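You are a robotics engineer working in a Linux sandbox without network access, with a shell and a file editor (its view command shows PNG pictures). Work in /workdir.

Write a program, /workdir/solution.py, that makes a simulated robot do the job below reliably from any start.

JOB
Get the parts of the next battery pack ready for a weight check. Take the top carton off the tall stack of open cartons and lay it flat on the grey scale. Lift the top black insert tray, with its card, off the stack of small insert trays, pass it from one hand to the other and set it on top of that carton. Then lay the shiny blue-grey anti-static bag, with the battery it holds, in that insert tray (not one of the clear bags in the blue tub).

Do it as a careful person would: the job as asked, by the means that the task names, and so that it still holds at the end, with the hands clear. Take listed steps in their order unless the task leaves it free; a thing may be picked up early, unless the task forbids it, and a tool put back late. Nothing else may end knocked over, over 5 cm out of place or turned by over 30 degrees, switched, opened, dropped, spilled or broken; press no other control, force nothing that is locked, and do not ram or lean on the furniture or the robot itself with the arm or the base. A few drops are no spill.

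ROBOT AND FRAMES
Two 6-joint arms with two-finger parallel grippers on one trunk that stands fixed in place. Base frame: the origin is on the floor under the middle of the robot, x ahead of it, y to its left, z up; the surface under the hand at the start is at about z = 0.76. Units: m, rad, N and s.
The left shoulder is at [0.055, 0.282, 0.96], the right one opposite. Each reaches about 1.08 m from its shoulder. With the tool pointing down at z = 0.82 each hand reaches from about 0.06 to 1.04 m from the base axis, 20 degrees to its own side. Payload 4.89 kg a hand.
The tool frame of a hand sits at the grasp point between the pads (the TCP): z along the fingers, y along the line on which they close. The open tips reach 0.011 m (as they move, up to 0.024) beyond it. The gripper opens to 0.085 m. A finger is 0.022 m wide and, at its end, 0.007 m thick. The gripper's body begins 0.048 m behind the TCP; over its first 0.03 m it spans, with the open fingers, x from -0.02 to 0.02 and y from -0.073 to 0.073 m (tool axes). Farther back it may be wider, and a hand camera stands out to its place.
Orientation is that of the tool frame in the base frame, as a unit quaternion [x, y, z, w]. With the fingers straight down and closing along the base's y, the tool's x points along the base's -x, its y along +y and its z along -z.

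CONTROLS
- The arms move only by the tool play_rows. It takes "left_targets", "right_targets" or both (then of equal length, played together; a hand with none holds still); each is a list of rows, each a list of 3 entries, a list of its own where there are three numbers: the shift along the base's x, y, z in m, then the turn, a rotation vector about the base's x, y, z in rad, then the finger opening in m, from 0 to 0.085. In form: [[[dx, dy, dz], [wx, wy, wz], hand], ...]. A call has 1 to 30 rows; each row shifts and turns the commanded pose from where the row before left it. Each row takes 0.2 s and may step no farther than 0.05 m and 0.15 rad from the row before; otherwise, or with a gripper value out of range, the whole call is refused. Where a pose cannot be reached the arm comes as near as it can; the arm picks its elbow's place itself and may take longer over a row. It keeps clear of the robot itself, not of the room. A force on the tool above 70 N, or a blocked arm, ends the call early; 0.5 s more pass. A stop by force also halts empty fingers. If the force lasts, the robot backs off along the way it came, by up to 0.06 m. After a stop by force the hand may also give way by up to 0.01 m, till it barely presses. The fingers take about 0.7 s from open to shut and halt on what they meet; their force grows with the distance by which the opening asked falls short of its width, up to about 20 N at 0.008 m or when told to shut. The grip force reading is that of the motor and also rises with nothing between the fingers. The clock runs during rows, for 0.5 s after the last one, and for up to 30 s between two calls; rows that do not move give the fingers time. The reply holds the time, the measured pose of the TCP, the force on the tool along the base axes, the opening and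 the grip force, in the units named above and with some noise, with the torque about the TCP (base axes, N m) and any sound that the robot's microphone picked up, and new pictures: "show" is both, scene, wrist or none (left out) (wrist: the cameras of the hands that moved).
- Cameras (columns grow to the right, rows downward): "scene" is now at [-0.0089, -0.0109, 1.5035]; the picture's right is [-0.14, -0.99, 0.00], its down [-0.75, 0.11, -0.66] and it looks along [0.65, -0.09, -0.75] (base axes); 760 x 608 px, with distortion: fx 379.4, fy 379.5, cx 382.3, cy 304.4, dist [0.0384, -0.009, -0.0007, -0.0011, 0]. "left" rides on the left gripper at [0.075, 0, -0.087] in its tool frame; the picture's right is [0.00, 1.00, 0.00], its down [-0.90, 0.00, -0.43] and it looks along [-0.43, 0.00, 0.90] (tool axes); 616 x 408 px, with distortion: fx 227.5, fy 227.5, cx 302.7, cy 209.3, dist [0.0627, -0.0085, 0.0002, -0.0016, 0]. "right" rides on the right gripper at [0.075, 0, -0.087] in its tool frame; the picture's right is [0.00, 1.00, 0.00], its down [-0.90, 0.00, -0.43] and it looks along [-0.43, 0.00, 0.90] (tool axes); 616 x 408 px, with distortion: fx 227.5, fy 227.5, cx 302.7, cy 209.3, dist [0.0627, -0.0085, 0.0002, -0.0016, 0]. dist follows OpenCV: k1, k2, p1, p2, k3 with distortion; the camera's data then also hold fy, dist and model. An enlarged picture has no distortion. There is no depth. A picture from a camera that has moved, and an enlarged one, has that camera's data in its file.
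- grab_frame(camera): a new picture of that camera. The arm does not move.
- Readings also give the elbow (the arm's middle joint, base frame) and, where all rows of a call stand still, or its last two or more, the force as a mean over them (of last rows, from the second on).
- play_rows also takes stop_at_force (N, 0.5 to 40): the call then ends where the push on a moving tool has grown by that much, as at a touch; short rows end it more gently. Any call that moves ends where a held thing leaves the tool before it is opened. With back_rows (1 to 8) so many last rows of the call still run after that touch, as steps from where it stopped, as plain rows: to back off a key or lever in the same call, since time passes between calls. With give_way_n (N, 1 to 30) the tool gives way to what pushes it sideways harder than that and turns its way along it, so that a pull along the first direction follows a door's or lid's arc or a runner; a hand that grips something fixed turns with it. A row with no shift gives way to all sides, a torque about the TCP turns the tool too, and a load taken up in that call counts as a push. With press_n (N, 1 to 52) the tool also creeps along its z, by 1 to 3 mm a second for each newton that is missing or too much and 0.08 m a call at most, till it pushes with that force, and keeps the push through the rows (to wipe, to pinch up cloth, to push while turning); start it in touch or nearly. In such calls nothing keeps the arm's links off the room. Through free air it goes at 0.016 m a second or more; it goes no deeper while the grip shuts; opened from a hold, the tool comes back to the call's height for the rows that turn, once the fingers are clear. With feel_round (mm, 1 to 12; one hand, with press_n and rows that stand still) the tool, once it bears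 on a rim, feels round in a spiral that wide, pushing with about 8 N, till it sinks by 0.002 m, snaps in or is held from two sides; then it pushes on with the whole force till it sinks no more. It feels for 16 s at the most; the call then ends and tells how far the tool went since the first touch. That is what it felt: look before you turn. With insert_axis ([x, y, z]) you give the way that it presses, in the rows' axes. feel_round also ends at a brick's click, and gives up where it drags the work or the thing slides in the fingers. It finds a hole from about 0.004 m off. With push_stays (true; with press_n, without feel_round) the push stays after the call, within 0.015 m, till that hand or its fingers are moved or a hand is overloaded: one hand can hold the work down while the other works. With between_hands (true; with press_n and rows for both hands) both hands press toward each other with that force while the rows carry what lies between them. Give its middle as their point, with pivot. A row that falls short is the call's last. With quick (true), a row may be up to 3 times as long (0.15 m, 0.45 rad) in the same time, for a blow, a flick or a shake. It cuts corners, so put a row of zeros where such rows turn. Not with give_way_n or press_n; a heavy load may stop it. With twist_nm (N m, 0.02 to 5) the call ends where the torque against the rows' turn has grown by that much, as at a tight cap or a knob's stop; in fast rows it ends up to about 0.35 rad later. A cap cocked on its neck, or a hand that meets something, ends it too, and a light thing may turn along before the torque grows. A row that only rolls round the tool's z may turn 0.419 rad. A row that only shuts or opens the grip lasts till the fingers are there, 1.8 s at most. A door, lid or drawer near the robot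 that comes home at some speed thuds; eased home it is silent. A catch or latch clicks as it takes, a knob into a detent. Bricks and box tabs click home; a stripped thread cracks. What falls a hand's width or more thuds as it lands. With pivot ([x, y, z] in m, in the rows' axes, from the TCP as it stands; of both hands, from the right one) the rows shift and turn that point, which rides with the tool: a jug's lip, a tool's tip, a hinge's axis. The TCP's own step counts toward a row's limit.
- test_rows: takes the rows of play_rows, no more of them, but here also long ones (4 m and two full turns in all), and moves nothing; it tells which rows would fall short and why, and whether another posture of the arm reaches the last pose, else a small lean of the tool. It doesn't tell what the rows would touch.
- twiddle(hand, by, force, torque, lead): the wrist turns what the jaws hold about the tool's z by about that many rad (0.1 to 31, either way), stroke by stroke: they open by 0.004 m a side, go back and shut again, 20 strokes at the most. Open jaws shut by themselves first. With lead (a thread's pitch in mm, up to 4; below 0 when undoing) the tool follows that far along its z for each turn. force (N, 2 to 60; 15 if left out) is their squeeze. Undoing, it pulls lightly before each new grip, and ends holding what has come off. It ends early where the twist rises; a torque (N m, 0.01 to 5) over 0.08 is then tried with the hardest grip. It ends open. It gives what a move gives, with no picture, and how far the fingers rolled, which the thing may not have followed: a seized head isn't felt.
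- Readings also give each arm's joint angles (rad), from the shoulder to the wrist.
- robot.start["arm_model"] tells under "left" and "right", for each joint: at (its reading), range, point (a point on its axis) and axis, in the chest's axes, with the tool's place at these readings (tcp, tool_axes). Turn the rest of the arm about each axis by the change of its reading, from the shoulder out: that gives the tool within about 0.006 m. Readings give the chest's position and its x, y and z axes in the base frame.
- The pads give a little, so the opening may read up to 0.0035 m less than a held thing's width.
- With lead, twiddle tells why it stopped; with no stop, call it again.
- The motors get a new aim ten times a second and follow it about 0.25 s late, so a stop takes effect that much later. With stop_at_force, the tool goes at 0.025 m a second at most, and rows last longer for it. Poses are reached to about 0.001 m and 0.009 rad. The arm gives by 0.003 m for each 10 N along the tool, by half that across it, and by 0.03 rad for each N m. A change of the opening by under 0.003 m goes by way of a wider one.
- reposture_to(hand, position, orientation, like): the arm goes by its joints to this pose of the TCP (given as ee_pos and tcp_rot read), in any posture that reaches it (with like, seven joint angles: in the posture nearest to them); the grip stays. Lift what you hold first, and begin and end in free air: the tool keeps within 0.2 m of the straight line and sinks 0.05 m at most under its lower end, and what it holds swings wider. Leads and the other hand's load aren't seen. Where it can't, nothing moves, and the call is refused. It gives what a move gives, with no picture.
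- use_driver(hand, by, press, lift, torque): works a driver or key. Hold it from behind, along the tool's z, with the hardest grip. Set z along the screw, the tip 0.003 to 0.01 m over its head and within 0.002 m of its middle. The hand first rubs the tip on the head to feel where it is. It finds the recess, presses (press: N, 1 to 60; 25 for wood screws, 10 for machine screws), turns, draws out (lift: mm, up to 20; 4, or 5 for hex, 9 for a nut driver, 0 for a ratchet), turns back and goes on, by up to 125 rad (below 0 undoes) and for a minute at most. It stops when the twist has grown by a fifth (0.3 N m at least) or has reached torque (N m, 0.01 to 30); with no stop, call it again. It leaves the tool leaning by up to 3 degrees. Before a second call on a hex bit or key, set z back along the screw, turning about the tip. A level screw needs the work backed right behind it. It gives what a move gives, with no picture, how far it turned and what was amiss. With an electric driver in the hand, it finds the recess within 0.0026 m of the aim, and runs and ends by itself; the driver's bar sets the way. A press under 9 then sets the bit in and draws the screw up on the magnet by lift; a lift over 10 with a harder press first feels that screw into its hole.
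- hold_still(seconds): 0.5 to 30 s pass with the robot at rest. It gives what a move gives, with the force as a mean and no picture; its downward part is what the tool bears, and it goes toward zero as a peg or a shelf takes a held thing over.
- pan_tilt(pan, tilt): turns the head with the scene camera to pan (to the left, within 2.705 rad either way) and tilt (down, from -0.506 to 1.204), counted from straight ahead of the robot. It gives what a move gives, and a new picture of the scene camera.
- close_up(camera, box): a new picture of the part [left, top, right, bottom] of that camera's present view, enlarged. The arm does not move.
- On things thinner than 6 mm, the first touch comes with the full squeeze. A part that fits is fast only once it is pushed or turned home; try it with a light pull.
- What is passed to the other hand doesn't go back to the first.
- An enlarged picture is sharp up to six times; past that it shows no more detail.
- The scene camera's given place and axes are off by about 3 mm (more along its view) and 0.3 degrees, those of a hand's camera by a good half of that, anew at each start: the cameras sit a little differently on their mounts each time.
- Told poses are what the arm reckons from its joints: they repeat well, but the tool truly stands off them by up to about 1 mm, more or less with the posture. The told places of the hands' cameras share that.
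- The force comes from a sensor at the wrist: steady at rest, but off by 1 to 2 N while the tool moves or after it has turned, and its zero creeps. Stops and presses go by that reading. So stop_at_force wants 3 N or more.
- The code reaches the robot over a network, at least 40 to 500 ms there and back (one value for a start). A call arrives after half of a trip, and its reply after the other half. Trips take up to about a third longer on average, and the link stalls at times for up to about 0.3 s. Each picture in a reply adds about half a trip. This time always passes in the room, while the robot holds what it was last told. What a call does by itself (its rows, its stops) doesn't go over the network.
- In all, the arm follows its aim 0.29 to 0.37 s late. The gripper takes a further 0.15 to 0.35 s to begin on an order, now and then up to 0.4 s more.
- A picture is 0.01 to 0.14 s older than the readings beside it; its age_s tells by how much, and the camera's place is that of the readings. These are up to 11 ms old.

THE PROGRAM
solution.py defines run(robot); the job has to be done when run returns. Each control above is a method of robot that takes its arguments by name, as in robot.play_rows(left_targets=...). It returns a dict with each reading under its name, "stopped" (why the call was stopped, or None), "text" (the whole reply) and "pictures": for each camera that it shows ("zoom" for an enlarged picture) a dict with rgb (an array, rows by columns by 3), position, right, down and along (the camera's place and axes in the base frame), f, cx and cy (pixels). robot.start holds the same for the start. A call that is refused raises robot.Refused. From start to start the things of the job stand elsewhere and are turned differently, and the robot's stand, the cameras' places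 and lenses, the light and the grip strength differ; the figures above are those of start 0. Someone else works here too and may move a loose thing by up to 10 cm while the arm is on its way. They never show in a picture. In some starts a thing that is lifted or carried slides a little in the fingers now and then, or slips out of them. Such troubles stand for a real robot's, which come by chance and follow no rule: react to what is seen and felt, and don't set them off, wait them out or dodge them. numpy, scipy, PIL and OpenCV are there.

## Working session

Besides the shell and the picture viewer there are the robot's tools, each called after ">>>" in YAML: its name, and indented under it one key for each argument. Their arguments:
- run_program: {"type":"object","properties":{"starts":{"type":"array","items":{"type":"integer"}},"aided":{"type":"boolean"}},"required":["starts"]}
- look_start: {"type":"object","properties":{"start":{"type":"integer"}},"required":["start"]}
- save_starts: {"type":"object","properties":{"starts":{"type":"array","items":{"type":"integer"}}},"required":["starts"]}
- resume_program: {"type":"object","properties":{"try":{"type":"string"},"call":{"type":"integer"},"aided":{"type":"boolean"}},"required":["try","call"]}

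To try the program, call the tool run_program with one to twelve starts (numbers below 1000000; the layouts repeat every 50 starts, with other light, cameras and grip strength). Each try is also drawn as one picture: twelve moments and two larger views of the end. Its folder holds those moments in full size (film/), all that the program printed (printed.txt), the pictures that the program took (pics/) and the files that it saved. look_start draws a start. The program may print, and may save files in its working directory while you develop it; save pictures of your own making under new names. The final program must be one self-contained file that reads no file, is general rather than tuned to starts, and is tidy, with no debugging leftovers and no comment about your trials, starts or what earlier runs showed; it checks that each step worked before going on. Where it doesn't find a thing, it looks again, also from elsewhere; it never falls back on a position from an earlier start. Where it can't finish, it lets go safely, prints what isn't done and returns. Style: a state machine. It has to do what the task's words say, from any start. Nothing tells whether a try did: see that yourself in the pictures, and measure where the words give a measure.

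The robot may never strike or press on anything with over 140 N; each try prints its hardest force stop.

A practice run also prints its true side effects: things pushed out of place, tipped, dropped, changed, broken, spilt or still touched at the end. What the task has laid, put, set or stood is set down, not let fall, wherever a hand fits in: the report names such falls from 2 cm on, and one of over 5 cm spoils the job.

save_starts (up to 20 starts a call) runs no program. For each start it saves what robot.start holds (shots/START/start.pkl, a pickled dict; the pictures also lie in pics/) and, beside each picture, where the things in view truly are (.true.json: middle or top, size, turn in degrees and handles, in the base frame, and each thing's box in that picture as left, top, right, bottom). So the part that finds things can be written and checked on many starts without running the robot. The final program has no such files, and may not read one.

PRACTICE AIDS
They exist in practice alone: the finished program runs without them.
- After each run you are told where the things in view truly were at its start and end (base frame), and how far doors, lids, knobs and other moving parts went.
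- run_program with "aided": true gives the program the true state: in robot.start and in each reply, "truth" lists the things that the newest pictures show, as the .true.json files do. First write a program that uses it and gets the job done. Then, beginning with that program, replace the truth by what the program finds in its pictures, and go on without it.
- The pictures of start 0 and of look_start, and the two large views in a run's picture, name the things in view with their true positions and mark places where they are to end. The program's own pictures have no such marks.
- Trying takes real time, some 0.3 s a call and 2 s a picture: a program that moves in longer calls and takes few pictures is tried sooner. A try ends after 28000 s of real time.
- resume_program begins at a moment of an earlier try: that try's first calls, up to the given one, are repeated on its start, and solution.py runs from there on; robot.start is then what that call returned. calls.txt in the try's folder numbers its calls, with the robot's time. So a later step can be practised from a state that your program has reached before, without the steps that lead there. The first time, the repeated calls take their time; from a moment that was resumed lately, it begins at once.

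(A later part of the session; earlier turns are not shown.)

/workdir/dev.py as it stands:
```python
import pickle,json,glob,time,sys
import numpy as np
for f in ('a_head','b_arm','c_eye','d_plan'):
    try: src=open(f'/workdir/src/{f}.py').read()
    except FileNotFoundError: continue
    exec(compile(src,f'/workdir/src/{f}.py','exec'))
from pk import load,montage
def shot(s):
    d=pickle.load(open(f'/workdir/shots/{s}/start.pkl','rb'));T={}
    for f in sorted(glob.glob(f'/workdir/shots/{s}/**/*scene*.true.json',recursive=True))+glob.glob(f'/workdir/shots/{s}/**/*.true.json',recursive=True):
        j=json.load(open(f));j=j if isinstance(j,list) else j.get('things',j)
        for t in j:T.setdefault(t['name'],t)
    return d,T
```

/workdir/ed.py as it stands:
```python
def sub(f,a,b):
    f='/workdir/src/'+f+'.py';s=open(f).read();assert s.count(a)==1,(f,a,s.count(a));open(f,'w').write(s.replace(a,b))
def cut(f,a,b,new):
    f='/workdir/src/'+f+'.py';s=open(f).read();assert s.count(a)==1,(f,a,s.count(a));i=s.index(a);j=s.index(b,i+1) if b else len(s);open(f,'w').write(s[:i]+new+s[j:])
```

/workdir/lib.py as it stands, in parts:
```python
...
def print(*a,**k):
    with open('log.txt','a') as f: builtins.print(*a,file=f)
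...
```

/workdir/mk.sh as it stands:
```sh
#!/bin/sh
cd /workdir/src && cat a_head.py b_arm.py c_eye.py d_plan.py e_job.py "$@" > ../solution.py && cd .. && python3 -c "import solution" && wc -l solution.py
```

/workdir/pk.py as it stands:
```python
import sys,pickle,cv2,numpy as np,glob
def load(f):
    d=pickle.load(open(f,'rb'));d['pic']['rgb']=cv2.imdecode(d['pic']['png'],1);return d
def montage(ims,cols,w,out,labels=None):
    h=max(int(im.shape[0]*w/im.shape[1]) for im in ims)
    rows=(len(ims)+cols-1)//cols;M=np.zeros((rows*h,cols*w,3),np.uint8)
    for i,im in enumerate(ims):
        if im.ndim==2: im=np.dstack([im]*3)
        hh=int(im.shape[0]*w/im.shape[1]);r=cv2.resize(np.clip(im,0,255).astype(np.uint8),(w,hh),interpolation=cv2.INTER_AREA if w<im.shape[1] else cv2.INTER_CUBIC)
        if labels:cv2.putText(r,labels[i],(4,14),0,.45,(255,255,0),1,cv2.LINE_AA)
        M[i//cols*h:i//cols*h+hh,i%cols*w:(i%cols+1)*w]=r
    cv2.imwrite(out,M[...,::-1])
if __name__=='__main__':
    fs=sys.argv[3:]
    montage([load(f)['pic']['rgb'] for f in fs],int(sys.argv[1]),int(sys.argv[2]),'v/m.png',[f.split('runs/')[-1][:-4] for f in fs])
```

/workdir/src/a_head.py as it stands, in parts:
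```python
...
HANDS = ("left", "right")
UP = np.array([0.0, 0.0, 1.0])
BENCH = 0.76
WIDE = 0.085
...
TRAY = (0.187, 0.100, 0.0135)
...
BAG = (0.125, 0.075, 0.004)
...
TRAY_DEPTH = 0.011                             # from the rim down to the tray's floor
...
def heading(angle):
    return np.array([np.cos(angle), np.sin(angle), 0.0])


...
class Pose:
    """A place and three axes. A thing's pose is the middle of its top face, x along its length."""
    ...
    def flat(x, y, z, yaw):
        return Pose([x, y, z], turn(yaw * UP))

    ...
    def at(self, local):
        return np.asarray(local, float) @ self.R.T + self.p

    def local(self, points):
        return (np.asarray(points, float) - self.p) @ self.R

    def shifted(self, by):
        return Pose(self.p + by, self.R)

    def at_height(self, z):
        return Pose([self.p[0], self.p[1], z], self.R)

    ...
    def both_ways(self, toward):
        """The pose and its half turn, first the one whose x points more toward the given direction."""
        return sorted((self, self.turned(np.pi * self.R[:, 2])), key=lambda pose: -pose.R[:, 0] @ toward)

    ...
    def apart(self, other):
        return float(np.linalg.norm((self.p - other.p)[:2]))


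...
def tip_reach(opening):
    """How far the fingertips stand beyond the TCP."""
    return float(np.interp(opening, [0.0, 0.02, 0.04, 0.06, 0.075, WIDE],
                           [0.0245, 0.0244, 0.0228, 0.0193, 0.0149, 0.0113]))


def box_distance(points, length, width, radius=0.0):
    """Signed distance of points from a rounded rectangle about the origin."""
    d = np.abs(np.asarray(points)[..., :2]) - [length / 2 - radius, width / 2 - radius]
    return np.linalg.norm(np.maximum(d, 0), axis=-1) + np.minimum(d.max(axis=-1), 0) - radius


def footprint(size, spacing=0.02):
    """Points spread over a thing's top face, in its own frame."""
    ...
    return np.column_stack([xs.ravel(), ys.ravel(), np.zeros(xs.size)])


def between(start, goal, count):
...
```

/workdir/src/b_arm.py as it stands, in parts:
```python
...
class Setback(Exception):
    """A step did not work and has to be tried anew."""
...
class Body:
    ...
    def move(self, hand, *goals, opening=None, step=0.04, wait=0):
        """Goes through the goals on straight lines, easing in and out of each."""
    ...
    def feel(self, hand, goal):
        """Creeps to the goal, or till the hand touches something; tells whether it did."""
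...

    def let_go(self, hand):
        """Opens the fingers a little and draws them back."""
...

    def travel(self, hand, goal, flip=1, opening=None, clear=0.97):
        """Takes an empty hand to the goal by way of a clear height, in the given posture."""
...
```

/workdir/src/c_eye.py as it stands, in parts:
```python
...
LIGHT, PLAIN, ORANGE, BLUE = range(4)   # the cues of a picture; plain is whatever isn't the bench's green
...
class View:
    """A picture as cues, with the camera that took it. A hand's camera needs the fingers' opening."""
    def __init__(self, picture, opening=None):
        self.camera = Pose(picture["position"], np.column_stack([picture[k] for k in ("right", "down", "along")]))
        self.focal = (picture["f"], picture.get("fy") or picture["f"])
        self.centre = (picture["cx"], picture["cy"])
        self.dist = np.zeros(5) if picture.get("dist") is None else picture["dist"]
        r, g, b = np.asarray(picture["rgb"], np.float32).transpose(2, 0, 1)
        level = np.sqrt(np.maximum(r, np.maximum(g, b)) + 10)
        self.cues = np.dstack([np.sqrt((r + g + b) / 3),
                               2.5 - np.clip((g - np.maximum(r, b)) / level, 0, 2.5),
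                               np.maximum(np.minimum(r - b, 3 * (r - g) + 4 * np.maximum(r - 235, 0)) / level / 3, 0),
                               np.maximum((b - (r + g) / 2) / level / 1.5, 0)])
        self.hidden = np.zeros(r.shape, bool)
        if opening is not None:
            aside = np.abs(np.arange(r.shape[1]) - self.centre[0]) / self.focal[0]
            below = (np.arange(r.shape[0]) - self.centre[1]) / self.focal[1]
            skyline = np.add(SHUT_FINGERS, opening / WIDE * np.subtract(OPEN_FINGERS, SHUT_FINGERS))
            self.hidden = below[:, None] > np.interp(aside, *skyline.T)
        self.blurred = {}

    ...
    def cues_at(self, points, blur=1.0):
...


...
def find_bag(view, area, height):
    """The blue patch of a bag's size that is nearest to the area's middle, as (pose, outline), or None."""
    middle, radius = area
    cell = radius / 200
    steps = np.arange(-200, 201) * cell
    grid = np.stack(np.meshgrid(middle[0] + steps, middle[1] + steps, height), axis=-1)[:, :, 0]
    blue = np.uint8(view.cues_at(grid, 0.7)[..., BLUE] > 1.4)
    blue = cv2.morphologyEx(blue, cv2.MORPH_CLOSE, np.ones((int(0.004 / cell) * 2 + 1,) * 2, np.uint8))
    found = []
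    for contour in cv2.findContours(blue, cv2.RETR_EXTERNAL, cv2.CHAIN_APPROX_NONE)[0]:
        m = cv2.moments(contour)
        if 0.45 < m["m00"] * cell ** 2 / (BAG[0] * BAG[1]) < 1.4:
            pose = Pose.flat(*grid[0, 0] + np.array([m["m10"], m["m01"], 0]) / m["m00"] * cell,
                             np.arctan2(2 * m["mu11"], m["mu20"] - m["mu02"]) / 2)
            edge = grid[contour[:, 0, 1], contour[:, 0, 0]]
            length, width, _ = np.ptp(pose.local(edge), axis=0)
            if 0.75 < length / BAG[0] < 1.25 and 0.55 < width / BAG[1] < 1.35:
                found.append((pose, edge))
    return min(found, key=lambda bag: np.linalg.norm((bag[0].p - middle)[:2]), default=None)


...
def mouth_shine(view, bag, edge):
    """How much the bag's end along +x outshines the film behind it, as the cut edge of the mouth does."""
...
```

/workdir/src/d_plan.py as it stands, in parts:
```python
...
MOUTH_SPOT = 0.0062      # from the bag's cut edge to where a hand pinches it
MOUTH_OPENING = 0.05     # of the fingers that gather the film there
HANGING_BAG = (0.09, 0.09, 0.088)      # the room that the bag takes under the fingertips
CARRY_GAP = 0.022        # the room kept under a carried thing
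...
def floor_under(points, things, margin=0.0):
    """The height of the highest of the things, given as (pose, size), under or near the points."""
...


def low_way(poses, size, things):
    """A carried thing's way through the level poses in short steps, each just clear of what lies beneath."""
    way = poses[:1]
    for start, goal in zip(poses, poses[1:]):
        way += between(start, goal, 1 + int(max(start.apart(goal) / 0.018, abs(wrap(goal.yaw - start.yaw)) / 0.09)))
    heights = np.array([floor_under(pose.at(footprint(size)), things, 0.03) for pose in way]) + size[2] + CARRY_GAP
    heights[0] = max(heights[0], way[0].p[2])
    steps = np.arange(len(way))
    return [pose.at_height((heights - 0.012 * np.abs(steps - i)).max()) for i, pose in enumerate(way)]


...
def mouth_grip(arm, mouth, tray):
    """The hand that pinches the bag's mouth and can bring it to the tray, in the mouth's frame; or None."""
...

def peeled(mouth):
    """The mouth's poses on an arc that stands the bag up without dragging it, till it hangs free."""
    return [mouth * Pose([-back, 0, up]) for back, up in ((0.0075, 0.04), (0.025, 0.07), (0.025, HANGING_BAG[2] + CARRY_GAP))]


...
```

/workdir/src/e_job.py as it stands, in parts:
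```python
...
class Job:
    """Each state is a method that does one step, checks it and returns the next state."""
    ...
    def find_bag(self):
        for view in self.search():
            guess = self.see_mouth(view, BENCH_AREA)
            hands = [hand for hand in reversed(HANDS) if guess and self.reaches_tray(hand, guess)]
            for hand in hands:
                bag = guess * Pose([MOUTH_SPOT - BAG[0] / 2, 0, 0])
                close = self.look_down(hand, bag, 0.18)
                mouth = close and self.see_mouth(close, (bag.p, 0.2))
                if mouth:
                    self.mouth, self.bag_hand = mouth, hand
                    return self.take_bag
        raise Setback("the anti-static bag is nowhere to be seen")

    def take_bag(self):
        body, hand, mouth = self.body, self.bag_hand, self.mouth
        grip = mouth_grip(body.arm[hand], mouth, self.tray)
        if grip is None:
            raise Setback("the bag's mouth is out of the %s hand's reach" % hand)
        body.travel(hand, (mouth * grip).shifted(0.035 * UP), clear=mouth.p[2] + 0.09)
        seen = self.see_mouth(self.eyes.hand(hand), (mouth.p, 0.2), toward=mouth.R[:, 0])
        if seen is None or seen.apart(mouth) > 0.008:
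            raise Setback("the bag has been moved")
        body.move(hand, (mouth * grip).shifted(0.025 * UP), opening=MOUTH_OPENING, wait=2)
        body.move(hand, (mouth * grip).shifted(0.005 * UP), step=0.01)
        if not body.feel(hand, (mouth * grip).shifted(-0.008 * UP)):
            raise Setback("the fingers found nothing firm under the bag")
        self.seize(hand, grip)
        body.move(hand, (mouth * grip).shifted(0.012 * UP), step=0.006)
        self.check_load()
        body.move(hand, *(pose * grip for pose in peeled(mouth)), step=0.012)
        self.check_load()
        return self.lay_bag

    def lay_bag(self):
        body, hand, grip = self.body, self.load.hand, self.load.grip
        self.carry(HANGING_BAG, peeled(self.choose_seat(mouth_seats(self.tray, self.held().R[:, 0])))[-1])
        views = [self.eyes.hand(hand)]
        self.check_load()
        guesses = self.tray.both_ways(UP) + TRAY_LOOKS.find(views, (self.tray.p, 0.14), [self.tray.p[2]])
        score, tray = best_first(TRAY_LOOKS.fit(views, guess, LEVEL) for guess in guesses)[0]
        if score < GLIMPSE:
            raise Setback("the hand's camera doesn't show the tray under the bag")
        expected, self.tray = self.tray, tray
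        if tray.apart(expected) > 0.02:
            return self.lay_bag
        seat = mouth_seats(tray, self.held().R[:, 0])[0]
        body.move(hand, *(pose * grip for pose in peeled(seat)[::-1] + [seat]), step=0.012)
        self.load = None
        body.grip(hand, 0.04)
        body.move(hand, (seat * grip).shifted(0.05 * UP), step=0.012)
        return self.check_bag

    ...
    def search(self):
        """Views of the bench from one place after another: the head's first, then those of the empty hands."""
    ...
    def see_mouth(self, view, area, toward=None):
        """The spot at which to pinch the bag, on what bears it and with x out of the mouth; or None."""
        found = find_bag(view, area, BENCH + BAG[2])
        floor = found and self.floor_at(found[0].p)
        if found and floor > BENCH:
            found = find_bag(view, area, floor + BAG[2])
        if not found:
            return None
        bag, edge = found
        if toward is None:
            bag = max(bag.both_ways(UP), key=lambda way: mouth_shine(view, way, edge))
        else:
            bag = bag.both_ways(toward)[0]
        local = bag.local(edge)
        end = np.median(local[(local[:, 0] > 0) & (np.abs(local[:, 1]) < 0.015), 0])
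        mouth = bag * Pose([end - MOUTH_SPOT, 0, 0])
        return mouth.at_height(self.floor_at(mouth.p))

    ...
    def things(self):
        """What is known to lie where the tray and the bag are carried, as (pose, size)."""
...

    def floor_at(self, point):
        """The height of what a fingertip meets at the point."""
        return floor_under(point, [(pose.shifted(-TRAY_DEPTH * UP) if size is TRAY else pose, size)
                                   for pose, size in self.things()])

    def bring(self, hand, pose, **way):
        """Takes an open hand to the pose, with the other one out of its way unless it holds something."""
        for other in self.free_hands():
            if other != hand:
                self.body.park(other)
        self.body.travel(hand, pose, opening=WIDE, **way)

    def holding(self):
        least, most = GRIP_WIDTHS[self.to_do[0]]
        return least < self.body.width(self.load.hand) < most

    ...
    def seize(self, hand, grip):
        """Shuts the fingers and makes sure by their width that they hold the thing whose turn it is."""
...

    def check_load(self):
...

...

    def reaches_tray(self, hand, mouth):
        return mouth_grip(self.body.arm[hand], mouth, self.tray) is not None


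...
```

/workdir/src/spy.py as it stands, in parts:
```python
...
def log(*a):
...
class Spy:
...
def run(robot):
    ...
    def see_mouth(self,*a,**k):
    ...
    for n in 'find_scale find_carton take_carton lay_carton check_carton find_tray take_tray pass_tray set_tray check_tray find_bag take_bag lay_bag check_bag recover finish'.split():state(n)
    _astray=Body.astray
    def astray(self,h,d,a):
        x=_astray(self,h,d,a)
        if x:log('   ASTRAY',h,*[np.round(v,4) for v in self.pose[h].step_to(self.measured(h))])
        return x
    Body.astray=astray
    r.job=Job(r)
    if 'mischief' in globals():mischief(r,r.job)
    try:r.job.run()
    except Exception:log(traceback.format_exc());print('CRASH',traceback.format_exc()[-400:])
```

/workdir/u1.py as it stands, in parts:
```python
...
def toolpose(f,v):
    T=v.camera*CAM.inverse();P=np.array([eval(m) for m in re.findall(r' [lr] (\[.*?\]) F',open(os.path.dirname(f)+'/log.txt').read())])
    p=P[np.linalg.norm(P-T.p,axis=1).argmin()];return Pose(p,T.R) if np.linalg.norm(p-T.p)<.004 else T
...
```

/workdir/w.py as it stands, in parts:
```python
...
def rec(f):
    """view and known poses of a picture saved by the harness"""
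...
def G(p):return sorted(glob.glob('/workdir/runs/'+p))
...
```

View /workdir/v/m.png

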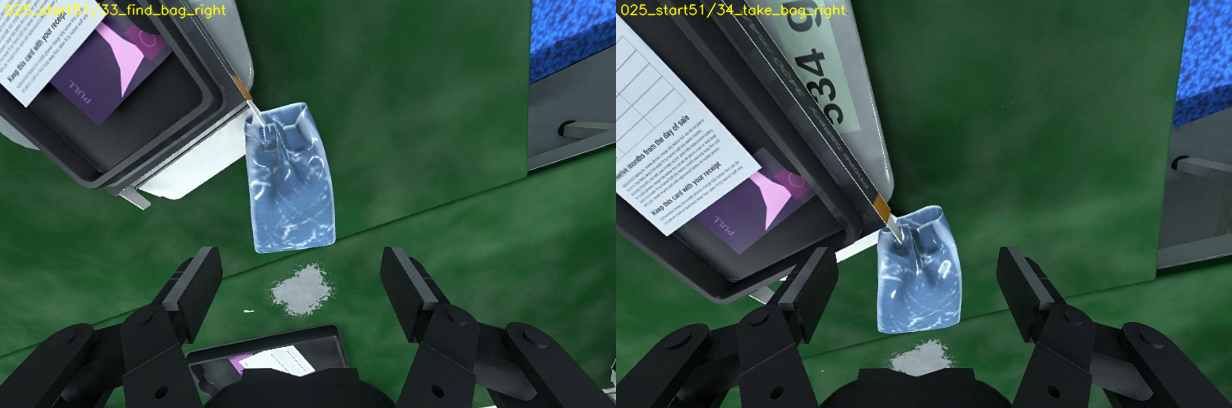

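```bash
cd /workdir && cp -r src src_v2 && python3 - <<'E'
from ed import *
sub('d_plan','''MOUTH_OPENING = 0.05     # of the fingers that gather the film there
''','''MOUTH_OPENINGS = (0.038, 0.05)   # of the fingers that gather the film there, at first and after a miss
''')
sub('d_plan','''def low_way(poses''','''def relief(points, things):
    """The height of what a fingertip meets at each of the points; a tray is hollow."""
    heights = np.full(np.shape(points)[:-1], BENCH)
    for pose, size in things:
        inside = -box_distance(pose.local(points), *size[:2])
        top = pose.p[2] - TRAY_DEPTH * (size is TRAY) * (inside > 0.01)
        heights = np.where(inside > 0, np.maximum(heights, top), heights)
    return heights


def has_room(hand, opening, things):
    """Whether the fingers of a hand that points down keep off the things."""
    tips = tip_reach(0.0)
    layers = ((0.024, 0.016, tips), (0.034, 0.045, tips - 0.02), (0.05, 0.09, tips - 0.04))
    hull = hand.at(np.vstack([footprint((x, opening + y), 0.005) + z * UP for x, y, z in layers]))
    return bool((hull[:, 2] > relief(hull, things) - 0.003).all())


def low_way(poses''')
sub('d_plan','''def peeled(mouth):''','''def bag_slide(mouth, grip, things):
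    """The hand that presses on the bag's middle, and the shortest slide that makes room at the mouth; or None."""
    middle = mouth * Pose([MOUTH_SPOT - BAG[0] / 2, 0, 0])
    press = middle.at_height(relief(middle.p, things)) * grip
    for length, angle in product((0.02, 0.04, 0.06, 0.08), np.arange(12) * np.pi / 6):
        shift = -length * heading(mouth.yaw + angle)
        way = [press] + between(press, press.shifted(shift), 4)
        pinch = (mouth * grip).shifted(shift).at_height(press.p[2])
        if has_room(pinch, max(MOUTH_OPENINGS) + 0.008, things) and all(has_room(pose, 0.0, things) for pose in way):
            return press, shift
    return None


def peeled(mouth):''')
cut('e_job','    def take_bag(self):','    def lay_bag(self):','''    def take_bag(self):
        body, hand, mouth = self.body, self.bag_hand, self.mouth
        grip, opening = self.bag_grip(), MOUTH_OPENINGS[min(self.misses, 1)]
        pinch = mouth * grip
        if not has_room(pinch, opening, self.things()):
            return self.slide_bag
        self.hover(hand, pinch, WIDE)
        self.mouth = self.see_mouth(self.eyes.hand(hand), (mouth.p, 0.2), toward=mouth.R[:, 0])
        if self.mouth is None:
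            raise Setback("the bag has been moved")
        if self.mouth.apart(mouth) > 0.008:
            return self.take_bag

        self.misses += 1
        body.grip(hand, opening)
        if not body.feel(hand, pinch.shifted(-0.008 * UP)) or body.pose[hand].p[2] > pinch.p[2] + 0.015:
            raise Setback("the fingers didn't come down on the bag's film")
        self.seize(hand, grip)
        body.move(hand, pinch.shifted(0.012 * UP), step=0.006)
        self.check_load()
        body.move(hand, *(pose * grip for pose in peeled(mouth)), step=0.012)
        self.check_load()
        return self.lay_bag

    def slide_bag(self):
        body, hand = self.body, self.bag_hand
        slide = bag_slide(self.mouth, self.bag_grip(), self.things())
        if slide is None:
            raise Setback("there is no room for the fingers at the bag's mouth")
        press, shift = slide
        self.hover(hand, press, 0.0)
        if not body.feel(hand, press) or body.pose[hand].p[2] > press.p[2] + 0.015:
            raise Setback("the fingers didn't come down on the bag")
        body.move(hand, body.pose[hand].shifted(shift - 0.0005 * UP), step=0.006)
        body.let_go(hand)
        return self.find_bag

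''')
cut('e_job','    def floor_at(self, point):','    def bring(self','')
sub('e_job','''        floor = found and self.floor_at(found[0].p)
''','''        floor = found and relief(found[0].p, self.things())
''')
sub('e_job','mouth.at_height(self.floor_at(mouth.p))','mouth.at_height(relief(mouth.p, self.things()))')
sub('e_job','''    def holding(self):''','''    def hover(self, hand, pose, opening):
        """Takes a hand that points down to just over the pose, with the fingertips above whatever is near."""
        height = max(pose.p[2] + 0.03, floor_under(pose.p, self.things(), 0.09) + tip_reach(0.0) + 0.012)
        self.body.travel(hand, pose.at_height(height), opening=opening, clear=height + 0.035)

    def holding(self):''')
sub('e_job','''    def reaches_tray(self, hand, mouth):
        return mouth_grip(self.body.arm[hand], mouth, self.tray) is not None
''','''    def bag_grip(self):
        grip = mouth_grip(self.body.arm[self.bag_hand], self.mouth, self.tray)
        if grip is None:
            raise Setback("the bag's mouth is out of the %s hand's reach" % self.bag_hand)
        return grip
''')
sub('e_job','''guess and self.reaches_tray(hand, guess)]''','''guess and mouth_grip(self.body.arm[hand], guess, self.tray)]''')
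sub('c_eye','np.maximum((b - (r + g) / 2) / level / 1.5, 0)','np.maximum((b - (r + g) / 2 - 2 * np.maximum(r - g, 0)) / level / 1.5, 0)')
E
./mk.sh spy.py
cat > u10.py <<'E'
# bag finder regression over all saved pictures: old cue against new cue
from w import *
import sys
n=0;bad=0
for f in G('02[0-5]*/*bag*.pkl'):
    if 'lay_bag' in f:continue
    d=load(f);K={k:Pose(*v) for k,v in d['known'].items()};h=d['cam']
    v=View(d['pic'],d['rep'][h+'_grip_width'] if h in HANDS else None)
    if 'check' in f:area,z=(K['tray'].p,.2),K['tray'].p[2]-.0055
    elif h=='scene':area,z=(np.array([.55,0,.76]),.8),.764
    else:area,z=(np.r_[d['rep'][h+'_ee_pos'][:2],.76],.2),.764
    a=find_bag(v,area,z)
    r,g,b=np.asarray(d['pic']['rgb'],np.float32).transpose(2,0,1);level=np.sqrt(np.maximum(r,np.maximum(g,b))+10)
    v.cues[...,BLUE]=np.maximum((b-(r+g)/2)/level/1.5,0);v.blurred={}
    o=find_bag(v,area,z);n+=1
    if (a is None)!=(o is None) or a is None or a[0].apart(o[0])>.001:print(f[14:],a is not None,o is not None,a and o and round(a[0].apart(o[0]),4))
print(n)
for s in range(30):
    try:d,T=shot(s)
    except Exception:continue
    a=find_bag(View(d['pictures']['scene']),(np.array([.55,0,.76]),.8),.764)
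    t=T.get('front filled anti-static bag')
    print(s,a and t and np.round(a[0].p-t['centre'],3)[:2],end='; ')
E
python3 u10.py
```

```text
1517 solution.py
021_start5/28_check_bag_right.pkl True True 0.0012
022_start16/28_check_bag_right.pkl True True 0.0013
025_start50/29_check_bag_right.pkl True True 0.0012
025_start53/30_check_bag_right.pkl True True 0.0026
025_start54/30_check_bag_right.pkl False False None
025_start54/31_check_bag_left.pkl True True 0.004
133
0 [ 0.001 -0.002]; 1 [0.004 0.004]; 2 [0.002 0.001]; 3 [0.012 0.   ]; 4 [0.001 0.002]; 5 [0.004 0.002]; 6 [0.007 0.001]; 7 [-0.001  0.006]; 8 [0.    0.001]; 9 [ 0.013 -0.002]; 10 [0.008 0.003]; 11 [ 0.008 -0.001]; 12 [ 0.002 -0.007]; 13 [0.005 0.001]; 14 [ 0.01  -0.001]; 15 [0.008 0.003]; 16 [ 0.001 -0.001]; 17 [-0.003  0.   ]; 18 [0.01  0.004]; 19 [0.011 0.002]; 20 [0.018 0.001]; 21 [-0.004  0.002]; 22 [-0.007  0.009]; 23 [ 0.014 -0.002]; 24 [0.006 0.006]; 25 [ 0.006 -0.007]; 26 [0.007 0.004]; 27 [ 0.    -0.001]; 28 [0.013 0.007]; 29 [0.007 0.001]; 
```

```bash
cd /workdir && python3 - <<'E'
from w import *
ims=[]
for f in G('025_start54/3[01]*check_bag*.pkl'):
    d,v,K=rec(f);t=K['tray']
    ims+= [d['pic']['rgb'],np.clip(v.cues[...,BLUE]*90,0,255)*~v.hidden]
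    steps=np.arange(-200,201)*.001
    grid=np.stack(np.meshgrid(t.p[0]+steps,t.p[1]+steps,t.p[2]-.0055),axis=-1)[:,:,0]
    blue=np.uint8(v.cues_at(grid,.7)[...,BLUE]>1.4);ims.append(blue*255)
montage(ims,3,400,'v/m.png')
E
```

```text
(no output)
```

View /workdir/v/m.png

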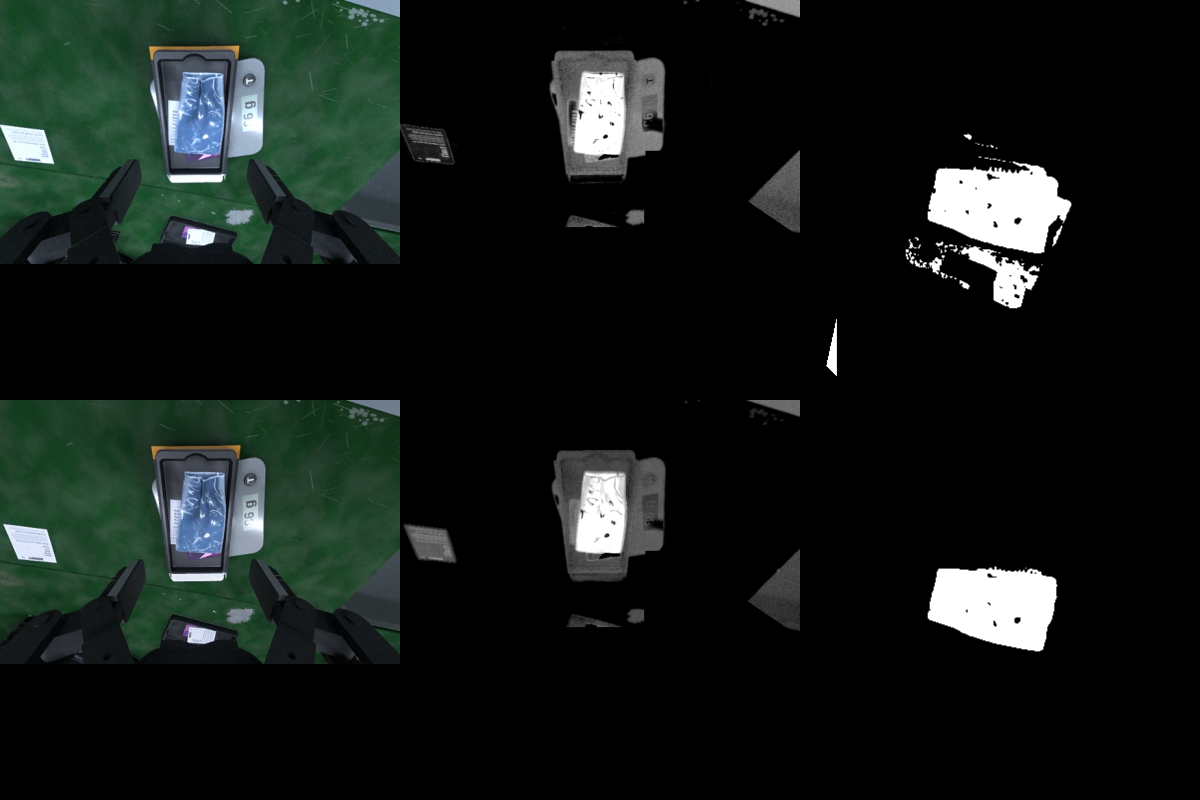

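```bash
cd /workdir && python3 - <<'E'
from ed import *
sub('c_eye','''    blue = np.uint8(view.cues_at(grid, 0.7)[..., BLUE] > 1.4)
    blue = cv2.morphologyEx(blue, cv2.MORPH_CLOSE, np.ones((int(0.004 / cell) * 2 + 1,) * 2, np.uint8))
''','''    small, large = (np.ones((int(reach / cell) * 2 + 1,) * 2, np.uint8) for reach in (0.004, 0.03))
    cue = np.nan_to_num(view.cues_at(grid, 0.7)[..., BLUE])
    bluest_near = cv2.dilate(cv2.GaussianBlur(cue, (0, 0), 0.008 / cell), large)
    blue = cv2.morphologyEx(np.uint8(cue > np.maximum(0.55 * bluest_near, 1.3)), cv2.MORPH_CLOSE, small)
''')
E
cat > u10.py <<'E'
from w import *
import importlib.util
old={}
for f in ('a_head','b_arm','c_eye'):exec(open(f'src_v2/{f}.py').read(),old)
L=[];D=[]
def level(v,a):return float(np.nanmedian(v.cues_at(a[0].at(footprint((.09,.045),.004))[None])[...,BLUE]))
def end(a,x):
    b=a[0].both_ways(x)[0];l=b.local(a[1]);return b.at([np.median(l[(l[:,0]>0)&(abs(l[:,1])<.015),0]),0,0])@x
for f in G('0*/*bag*.pkl'):
    if 'lay_bag' in f:continue
    d=load(f)
    if 'known' not in d:continue
    K={k:Pose(*v) for k,v in d['known'].items()};h=d['cam'];w=d['rep'][h+'_grip_width'] if h in HANDS else None
    v=View(d['pic'],w)
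    if 'check' in f:area,z=(K['tray'].p,.2),K['tray'].p[2]-.0055
    elif h=='scene':area,z=(np.array([.55,0,.76]),.8),.764
    else:area,z=(np.r_[d['rep'][h+'_ee_pos'][:2],.76],.2),.764
    a=find_bag(v,area,z);o=old['find_bag'](old['View'](d['pic'],w),area,z)
    if (a is None)!=(o is None) or a is None or a[0].apart(o[0])>.003:print(f[14:],a is not None,o is not None,a and o and round(a[0].apart(o[0]),4))
    if a:L.append(level(v,a))
    if a and o and 'find_bag' in f and h!='scene':x=a[0].both_ways([-1,0,0])[0].R[:,0];D.append(end(a,x)-end(o,x))
for s in glob.glob('shots/*'):
    d,T=shot(s[6:]);v=View(d['pictures']['scene'])
    a=find_bag(v,(np.array([.55,0,.76]),.8),.764);t=T.get('front filled anti-static bag')
    if a:L.append(level(v,a))
    if not a or np.linalg.norm((a[0].p-t['centre'])[:2])>.02:print(s,a and a[0].p,t and t['centre'])
print(len(L),np.percentile(L,[0,2,10,50,90,100]).round(2));print(np.percentile(D,[0,10,50,90,100]).round(4))
E
python3 u10.py
```

```text
Traceback (most recent call last):
  File "/workdir/u10.py", line 11, in <module>
    d=load(f)
  File "/workdir/pk.py", line 3, in load
    d=pickle.load(open(f,'rb'));d['pic']['rgb']=cv2.imdecode(d['pic']['png'],1);return d
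                                                             ~^^^^^^^
KeyError: 'pic'
```

```bash
cd /workdir && sed -i "s#G('0\*/#G('02*/#" u10.py && python3 u10.py
```

```text
025_start53/30_check_bag_right.pkl True True 0.0031
025_start54/30_check_bag_right.pkl True False None
025_start54/31_check_bag_left.pkl True True 0.0047
163 [1.88 2.1  2.3  2.72 3.27 3.99]
[-0.001 -0.    -0.     0.     0.001]
```

```bash
cd /workdir && sed -n '1,6p;100,116p' runs/025_start51/calls.txt | cut -c1-150; grep -n 'TRAYS' runs/025_start51/log.txt | head -3
cat > rs.py <<'E'
"""python3 rs.py state[:nth] try try ... -> src/res.py, and the call numbers to resume from"""
import sys,re
from dev import *
state,nth=(sys.argv[1]+':1').split(':')[:2];tab=[]
for t in sys.argv[2:]:
    L=open(f'runs/{t}/log.txt').read().split('\n')
    i=[k for k,l in enumerate(L) if l.startswith('== '+state)][int(nth)-1]
    last=[l for l in L[:i] if re.match(r'\d+ [\d.]+ [lr]',l)][-1];clock=float(last.split()[1])
    pic=[int(l.split()[1]) for l in L[i:] if l.startswith('   pic')][0]
    d=load(glob.glob(f'runs/{t}/{pic:02d}_*.pkl')[0])
    K={k:(v[0].round(5).tolist(),v[1].round(6).tolist()) for k,v in d['known'].items() if k!='held'}
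    j=[k for k,l in enumerate(L) if l.startswith('== take_tray')][0]
    tr=[list(map(float,m)) for m in re.findall(r'\(([-\d.]+) ([-\d.]+) ([-\d.]+) y([-\d.]+)',[l for l in L[:j] if 'find TRAYS' in l][-1])]
    for q in tr:
        if q[2]>.79:q[2]-=.0135
    calls=[l for l in open(f'runs/{t}/calls.txt') if re.match(r'\s*\d+',l)]
    best=min(calls,key=lambda l:abs(float(re.findall(r'[\d.]+',l)[1])-clock))
    print(t,clock,best.strip()[:90])
    tab.append(([clock/1000]+eval(re.search(r'\[.*?\]',last)[0]),'left' if last.split()[2][0]=='l' else 'right',K,tr))
open('src/res.py','w').write('''
def resume(r,job):
    _,_,K,tr=min(%r,key=lambda e:np.linalg.norm(np.subtract(e[0],[r.start['clock']/1000,*r.start[e[1]+'_ee_pos']])))
    for k,v in K.items():setattr(job,k,Pose(v[0],Rotation.from_matrix(v[1]).as_matrix()))
    job.other_trays=[Pose.flat(*q[:3],np.radians(q[3])) for q in tr]
    job.to_do=%r;job.bag_hand='right'
    first=[getattr(job,%r)]
    def find_scale():return first.pop() if first else Job.find_scale(job)
    job.find_scale=find_scale
'''%(tab,['bag'] if 'bag' in state else ['tray','bag'],state))
E
sed -i "s/    if 'mischief' in globals()/    if 'resume' in globals():resume(r,r.job)\n    if 'mischief' in globals()/" src/spy.py
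python3 rs.py find_bag:2 025_start51 && ./mk.sh spy.py res.py
```

```text
1 3.0 s play_rows
2 6.1 s play_rows
3 7.3 s pan_tilt
4 9.8 s close_up
5 11.2 s pan_tilt
6 11.8 s close_up
100 179.1 s grab_frame
101 179.4 s test_rows
102 180.4 s play_rows
103 184.1 s play_rows
104 185.2 s hold_still
105 185.3 s grab_frame
106 186.5 s play_rows
107 190.7 s play_rows
108 192.5 s play_rows
109 194.4 s play_rows
110 197.8 s play_rows
111 198.9 s hold_still
112 199.0 s grab_frame
113 206.7 s play_rows
114 208.6 s play_rows
115 209.7 s pan_tilt
116 215.2 s play_rows
76:      find TRAYS 0.57 (0.8773 -0.1048 0.8141 y-94.3 t0.2) 0.72 (0.7546 -0.1127 0.7732 y-97.7 t0.5)
109:      find TRAYS 0.44 (0.8757 -0.1074 0.8018 y-94.7 t1.1) 0.60 (0.7511 -0.1032 0.7872 y-93.9 t0.3)
113:      find TRAYS 0.43 (0.8756 -0.1071 0.8024 y-94.7 t0.9) 0.63 (0.7511 -0.1031 0.7884 y-93.8 t0.4)
025_start51 254.5 138 254.5 s play_rows
1529 solution.py
```

>>> resume_program:
  try: "025_start51"
  call: 138
  aided: true

```text
start 51: the program ran to its end; ended at 384 s after 63 calls; force stops 0; side effects: bagged battery was pushed out of place; picture: runs/026_start51/film.png
truly, at the start (base frame, m): battery carton middle [0.76, 0.302, 0.954], turned -90.0 degrees; check scale middle [0.387, -0.06, 0.769], turned 171.0 degrees; insert tray middle [0.877, -0.107, 0.807], turned -94.0 degrees; front filled anti-static bag middle [0.716, 0.031, 0.764]; insert top [0.877, -0.105, 0.803], turned -94.0 degrees; battery carton middle [0.79, 0.325, 0.934], turned -88.0 degrees; battery carton middle [0.785, 0.309, 0.913], turned -90.0 degrees; battery carton middle [0.788, 0.32, 0.893], turned -97.0 degrees; dust flap middle [0.869, 0.356, 0.955], turned to 89.3 degrees (shut 0.0, open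 150.0); battery carton middle [0.792, 0.324, 0.872], turned -101.0 degrees; battery carton middle [0.788, 0.33, 0.852], turned -105.0 degrees; tuck tongue middle [0.884, 0.302, 0.95], turned to 75.4 degrees (shut -20.0, open 90.0); battery carton middle [0.814, 0.337, 0.831], turned -106.0 degrees; tuck tongue middle [0.914, 0.329, 0.928], turned to 78.8 degrees (shut -20.0, open 90.0); battery carton middle [0.811, 0.339, 0.811], turned -105.0 degrees; battery carton middle [0.8, 0.334, 0.791], turned -104.0 degrees
truly, at the end (base frame, m): battery carton middle [0.388, -0.066, 0.788], turned -81.0 degrees; check scale middle [0.387, -0.06, 0.769], turned 171.0 degrees; insert tray middle [0.386, -0.069, 0.805], turned -171.0 degrees; front filled anti-static bag middle [0.535, -0.026, 0.774]; insert top [0.388, -0.068, 0.801], turned -171.0 degrees
truly, parts that move: dust flap turns from 0 (shut) to 150 (open) degrees: 89.3 at the start, 89.3 to 89.3 on the way, 89.3 at the end; tuck tongue turns from -20 (shut) to 90 (open) degrees: 75.4 at the start, 75.4 to 75.4 on the way, 75.4 at the end; tuck tongue turns from -20 (shut) to 90 (open) degrees: 78.8 at the start, 78.8 to 78.8 on the way, 78.8 at the end; check scale tare button slides from 0 (shut) to 2 (open) mm: -0 at the start, -0 to -0 on the way, -0 at the end; tuck tongue turns from -20 (shut) to 90 (open) degrees: 75.4 at the start, 75.4 to 77.3 on the way, 77.3 at the end; carton lid turns from 0 (shut) to 175 (open) degrees: 97 at the start, 97 to 135.5 on the way, 135.5 at the end; dust flap turns from 0 (shut) to 150 (open) degrees: 89.3 at the start, 89.3 to 89.3 on the way, 89.3 at the end; dust flap turns from 0 (shut) to 150 (open) degrees: 77.3 at the start, 77.3 to 77.3 on the way,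 77.3 at the end
Setback in take_bag: the fingers didn't come down on the bag's film
Setback in take_bag: the right hand got no proper hold of the bag
Setback in take_bag: the right hand got no proper hold of the bag
Not done: lay the anti-static bag in the insert tray.
```

```bash
cd /workdir && grep -v FINGER runs/026_start51/log.txt | cut -c1-110; python3 pk.py 3 410 $(ls runs/026_start51/*right.pkl | head -9)
```

```text
      TRUE carton [0.389, -0.066, 0.788] -82.0 0
      TRUE scale [0.387, -0.06, 0.769] 171.0 0
      TRUE tray [0.387, -0.068, 0.805] -171.0 0
      TRUE bag [0.535, -0.024, 0.784] None None
== find_bag call 0
1 259.3 r [0.5004, -0.4202, 1.4705] F [2.2, 1.3, -1.8] w 0.0851 
   pic 1 scene
      mouth (0.5304 -0.0425 0.7600 y-141.4 t0.0)
3 265.7 r [0.5755, -0.0075, 0.8532] F [0.5, -0.3, 1.3] w 0.0851 
   pic 2 right
      mouth (0.4834 -0.0359 0.8135 y-164.4 t0.0)
== take_bag call 5
6 269.8 r [0.4845, -0.0364, 0.8686] F [0.6, -0.8, 0.3] w 0.0851 
   pic 3 right
      mouth (0.5138 -0.0387 0.7984 y-153.5 t0.0)
== take_bag call 8
9 273.1 r [0.5151, -0.0395, 0.8535] F [0.6, -0.5, 0.6] w 0.0851 
   pic 4 right
      mouth (0.5051 -0.0309 0.7984 y-163.3 t0.0)
== take_bag call 11
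12 276.3 r [0.5063, -0.0316, 0.8538] F [0.5, 0.1, 0.4] w 0.0851 
   pic 5 right
      mouth (0.5099 -0.0393 0.7984 y-154.1 t0.0)
== take_bag call 14
15 279.6 r [0.5113, -0.0396, 0.8542] F [0.3, -0.4, 0.2] w 0.0851 
   pic 6 right
      mouth (0.5054 -0.0316 0.7984 y-162.4 t0.0)
== take_bag call 17
18 282.9 r [0.5069, -0.0325, 0.8535] F [0.3, 0.2, 0.5] w 0.0851 
   pic 7 right
      mouth (0.5091 -0.0387 0.7984 y-155.0 t0.0)
21 286.3 r [0.5068, -0.0326, 0.8534] F [0.7, 0.0, 0.2] w 0.038 
22 293.1 r [0.5068, -0.0326, 0.8148] F [-0.6, 0.1, 0.4] w 0.038 
      TRUE bag [0.535, -0.026, 0.776] None None
SETBACK Setback the fingers didn't come down on the bag's film
== recover call 22
24 295.9 r [0.5067, -0.0326, 0.8148] F [-0.6, -0.1, -0.2] w 0.054 
      TRUE tray [0.386, -0.068, 0.805] -171.0 0
      TRUE bag [0.535, -0.027, 0.777] None None
25 297.9 r [0.5065, -0.0327, 0.8593] F [-0.1, 0.1, -0.3] w 0.054 
      TRUE tray [0.386, -0.069, 0.805] -171.0 0
== find_bag call 25
26 303.1 r [0.501, -0.4205, 1.4689] F [1.3, 1.6, -2.5] w 0.0851 
   pic 8 scene
      mouth (0.5247 -0.0464 0.7984 y-141.5 t0.0)
28 309.2 r [0.5704, -0.0123, 0.891] F [-0.3, -0.6, 1.1] w 0.0851 
   pic 9 right
      mouth (0.5818 -0.0064 0.7600 y22.2 t0.0)
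== take_bag call 30
31 312.5 r [0.5835, -0.0074, 0.8345] F [-0.3, -0.7, 0.5] w 0.0851 
   pic 10 right
      mouth (0.5815 -0.0055 0.7600 y24.8 t0.0)
34 315.8 r [0.5833, -0.0075, 0.8346] F [-0.2, -0.5, 0.0] w 0.05 
35 322.2 r [0.5836, -0.0076, 0.7842] F [0.1, 0.2, 0.5] w 0.05 STOP stopped in row 29 (right hand): the force o
      TRUE bag [0.536, -0.027, 0.774] None None
   ASTRAY right [ 0.0018 -0.0011  0.0078] [-0.0023  0.0016  0.0035]
37 325.5 r [0.5834, -0.007, 0.7872] F [-0.8, -0.1, 6.7] w 0.0367 
      TRUE bag [0.537, -0.026, 0.776] None None
38 326.8 r [0.5834, -0.007, 0.7872] F [-0.8, -0.4, 6.6] w 0.0367 
SETBACK Setback the right hand got no proper hold of the bag
== recover call 38
   ASTRAY right [-0.0002  0.0006  0.0029] [ 0.0031 -0.0055 -0.002 ]
40 330.3 r [0.5833, -0.0069, 0.7874] F [0.3, -0.3, -0.3] w 0.0533 
      TRUE bag [0.536, -0.026, 0.775] None None
41 332.3 r [0.5829, -0.008, 0.829] F [-0.1, -0.2, -0.3] w 0.0533 
== find_bag call 41
42 337.6 r [0.5004, -0.4201, 1.4663] F [1.2, 2.0, -1.9] w 0.0851 
   pic 11 scene
      mouth (0.5235 -0.0458 0.7984 y-142.2 t0.0)
44 343.8 r [0.5681, -0.0123, 0.8885] F [0.0, 0.2, 0.7] w 0.0851 
   ASTRAY right [-0.0001 -0.0008 -0.0028] [ 0.0006 -0.0019 -0.0046]
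   pic 12 right
      mouth (0.5813 -0.0057 0.7600 y24.1 t0.0)
== take_bag call 46
47 346.9 r [0.5812, -0.0058, 0.8346] F [-0.1, -0.2, 0.4] w 0.0851 
   pic 13 right
      mouth (0.5810 -0.0057 0.7600 y25.5 t0.0)
50 350.0 r [0.5811, -0.0058, 0.8347] F [0.3, -0.2, 0.4] w 0.05 
51 356.6 r [0.5818, -0.0052, 0.7828] F [-0.6, 0.2, -0.3] w 0.05 STOP stopped in row 30 (right hand): the force
      TRUE bag [0.536, -0.026, 0.774] None None
   ASTRAY right [0.0004 0.0005 0.0067] [-0.0013  0.0059  0.0074]
53 359.9 r [0.5818, -0.006, 0.7849] F [1.3, -0.3, 4.1] w 0.0376 
      TRUE carton [0.389, -0.066, 0.788] -81.0 0
      TRUE bag [0.536, -0.026, 0.775] None None
54 361.2 r [0.5817, -0.006, 0.7849] F [1.2, -0.5, 4.2] w 0.0376 
SETBACK Setback the right hand got no proper hold of the bag
== recover call 54
56 364.5 r [0.5818, -0.006, 0.785] F [-0.3, 0.4, 0.1] w 0.054 
      TRUE bag [0.535, -0.026, 0.774] None None
57 366.5 r [0.5817, -0.006, 0.8277] F [-0.1, 0.2, -0.4] w 0.054 
      TRUE carton [0.388, -0.066, 0.788] -81.0 0
== find_bag call 57
58 371.8 r [0.4991, -0.421, 1.4688] F [1.4, 1.7, -2.5] w 0.0851 
   pic 14 scene
      mouth (0.5230 -0.0424 0.7984 y-144.4 t0.0)
60 378.0 r [0.5681, -0.01, 0.8907] F [-0.2, -0.3, 0.3] w 0.0851 
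   pic 15 right
      mouth (0.4908 -0.0451 0.7984 y-156.1 t0.0)
== finish call 62
63 384.3 r [0.4993, -0.4209, 1.4691] F [1.6, 1.5, -2.5] w 0.0851 
```

View /workdir/v/m.png

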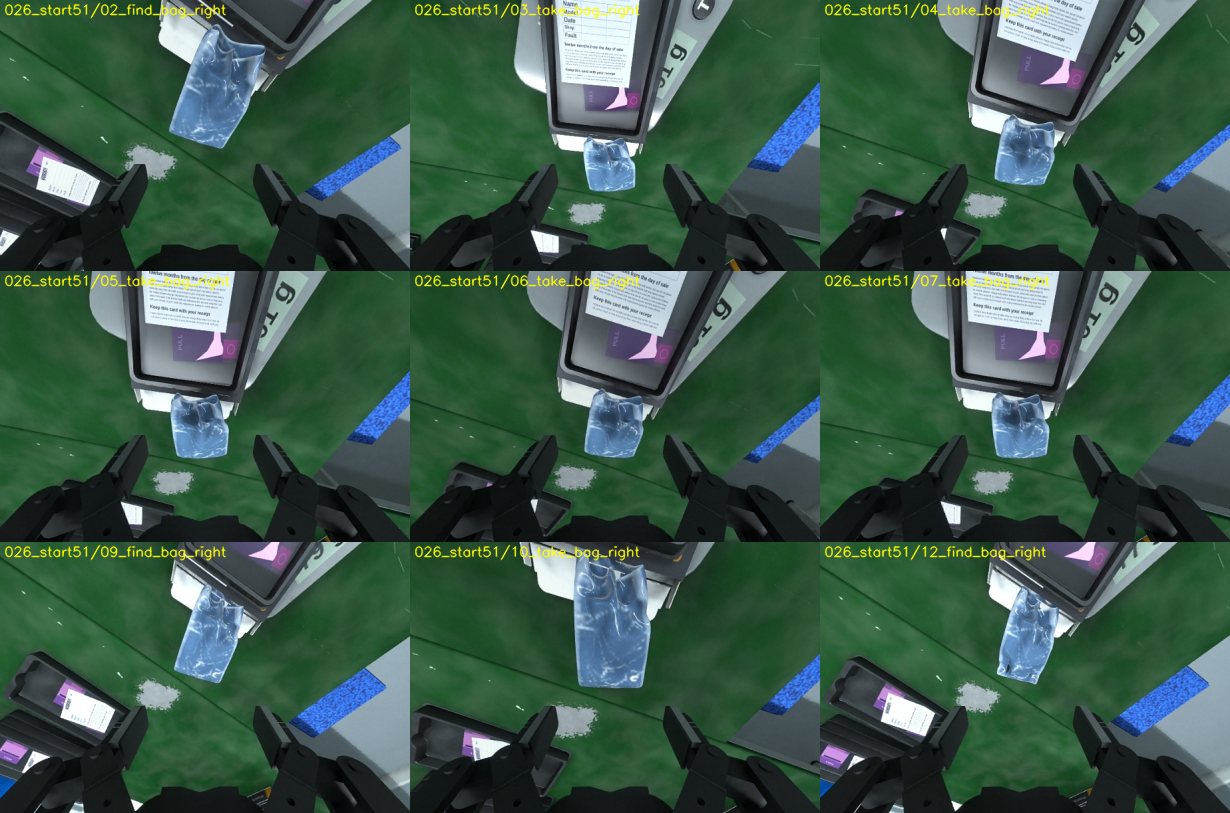

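```bash
cd /workdir && for d in runs/02[1-5]_*; do echo $(basename $d) $(sed -n '/== take_bag/,/== lay_bag/p' $d/log.txt | grep -E '^[0-9]' | tail -3 | head -2 | sed 's/.*, \([0-9.]*\)\] F/\1/') ; done | column -c 160
python3 - <<'E'
from w import *
# does a cue tell the gathered end of a bag that has been pinched once?
for f in G('02*/*check_bag*.pkl')+G('025_start51/3[3-9]*find_bag_right.pkl')+G('026*/*find_bag_right.pkl')+G('025_start57/*find_bag_right.pkl')[1:]:
    d=load(f);K={k:Pose(*v) for k,v in d['known'].items()};h=d['cam'];v=View(d['pic'],.085)
    if 'check' in f:
        L=open(f.rsplit('/',1)[0]+'/log.txt').read().split('== check_bag')[0]
        import re;p=np.array(eval(re.findall(r' [lr] (\[.*?\])',L)[-1]));a=find_bag(v,(K['tray'].p,.2),K['tray'].p[2]-.0055);x=p-a[0].p
    else:a=find_bag(v,(np.r_[d['rep'][h+'_ee_pos'][:2],.76],.2),.766);x=np.array([-1,0,0.])
    if not a:continue
    out=[]
    for b in a[0].both_ways(x):
        l=b.local(a[1]);g=np.stack(np.meshgrid(np.arange(.015,.05,.001),np.arange(-.018,.018,.001),0),-1)[:,:,0]
        c=v.cues_at(b.at(g),.7)[...,LIGHT];m=np.nanmedian(c)
        out.append((mouth_shine(v,b,a[1]),m-np.nanpercentile(c,5),np.ptp(l[(l[:,0]>.035),1])*100))
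    print(f[14:30],np.subtract(*out).round(2),end=' | ')
E
```

```text
020_start12/30_c [ 2.93  1.95 -1.61] | 020_start9/31_ch [ 0.63  1.07 -1.41] | 021_start0/29_ch [ 2.66  0.92 -1.52] | 021_start1/28_ch [ 3.69  1.01 -1.43] | 021_start2/30_ch [ 2.88  1.28 -1.45] | 021_start3/28_ch [ 3.2   0.51 -1.5 ] | 021_start4/28_ch [ 1.82  1.1  -1.55] | 021_start5/28_ch [ 2.79  0.93 -1.7 ] | 021_start6/29_ch [ 2.25  0.67 -1.52] | 021_start7/28_ch [ 3.08  0.64 -1.53] | 021_start8/29_ch [ 2.38  1.08 -1.87] | 022_start10/30_c [ 0.42  0.84 -1.07] | 022_start11/28_c [ 3.05  0.82 -1.  ] | 022_start16/28_c [ 2.92 -0.02 -1.53] | 022_start21/30_c [ 1.02  1.48 -1.67] | 022_start22/28_c [ 3.22  0.92 -1.59] | 022_start26/29_c [ 3.27  1.11 -1.12] | 022_start29/29_c [ 3.76  0.35 -1.56] | 022_start56/28_c [ 3.44  0.61 -1.84] | 022_start58/28_c [ 2.92  1.23 -1.61] | 025_start20/29_c [ 2.83  0.74 -1.42] | 025_start50/29_c [ 2.55  1.73 -1.37] | 025_start52/35_c [ 1.9   1.74 -2.12] | 025_start53/30_c [ 2.57  0.82 -1.14] | 025_start54/30_c [ 1.94  0.85 -1.6 ] | 025_start54/31_c [ 1.33  0.93 -1.57] | 025_start55/29_c [ 3.26  1.2  -1.25] | 025_start57/32_c [ 0.02  0.01 -2.66] | 025_start51/33_f [ 1.96  0.47 -1.6 ] | 025_start51/36_f [ 0.43  1.82 -1.36] | 025_start51/39_f [ 0.09  1.9  -1.61] | 026_start51/02_f [ 3.84  0.22 -0.61] | 026_start51/09_f [-0.3   0.69 -1.04] | 026_start51/12_f [-1.94 -0.46 -0.25] | 026_start51/15_f [ 1.02 -1.4   0.3 ] | 025_start57/29_f [ 1.6   1.53 -1.89] | bash: column: command not found
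```

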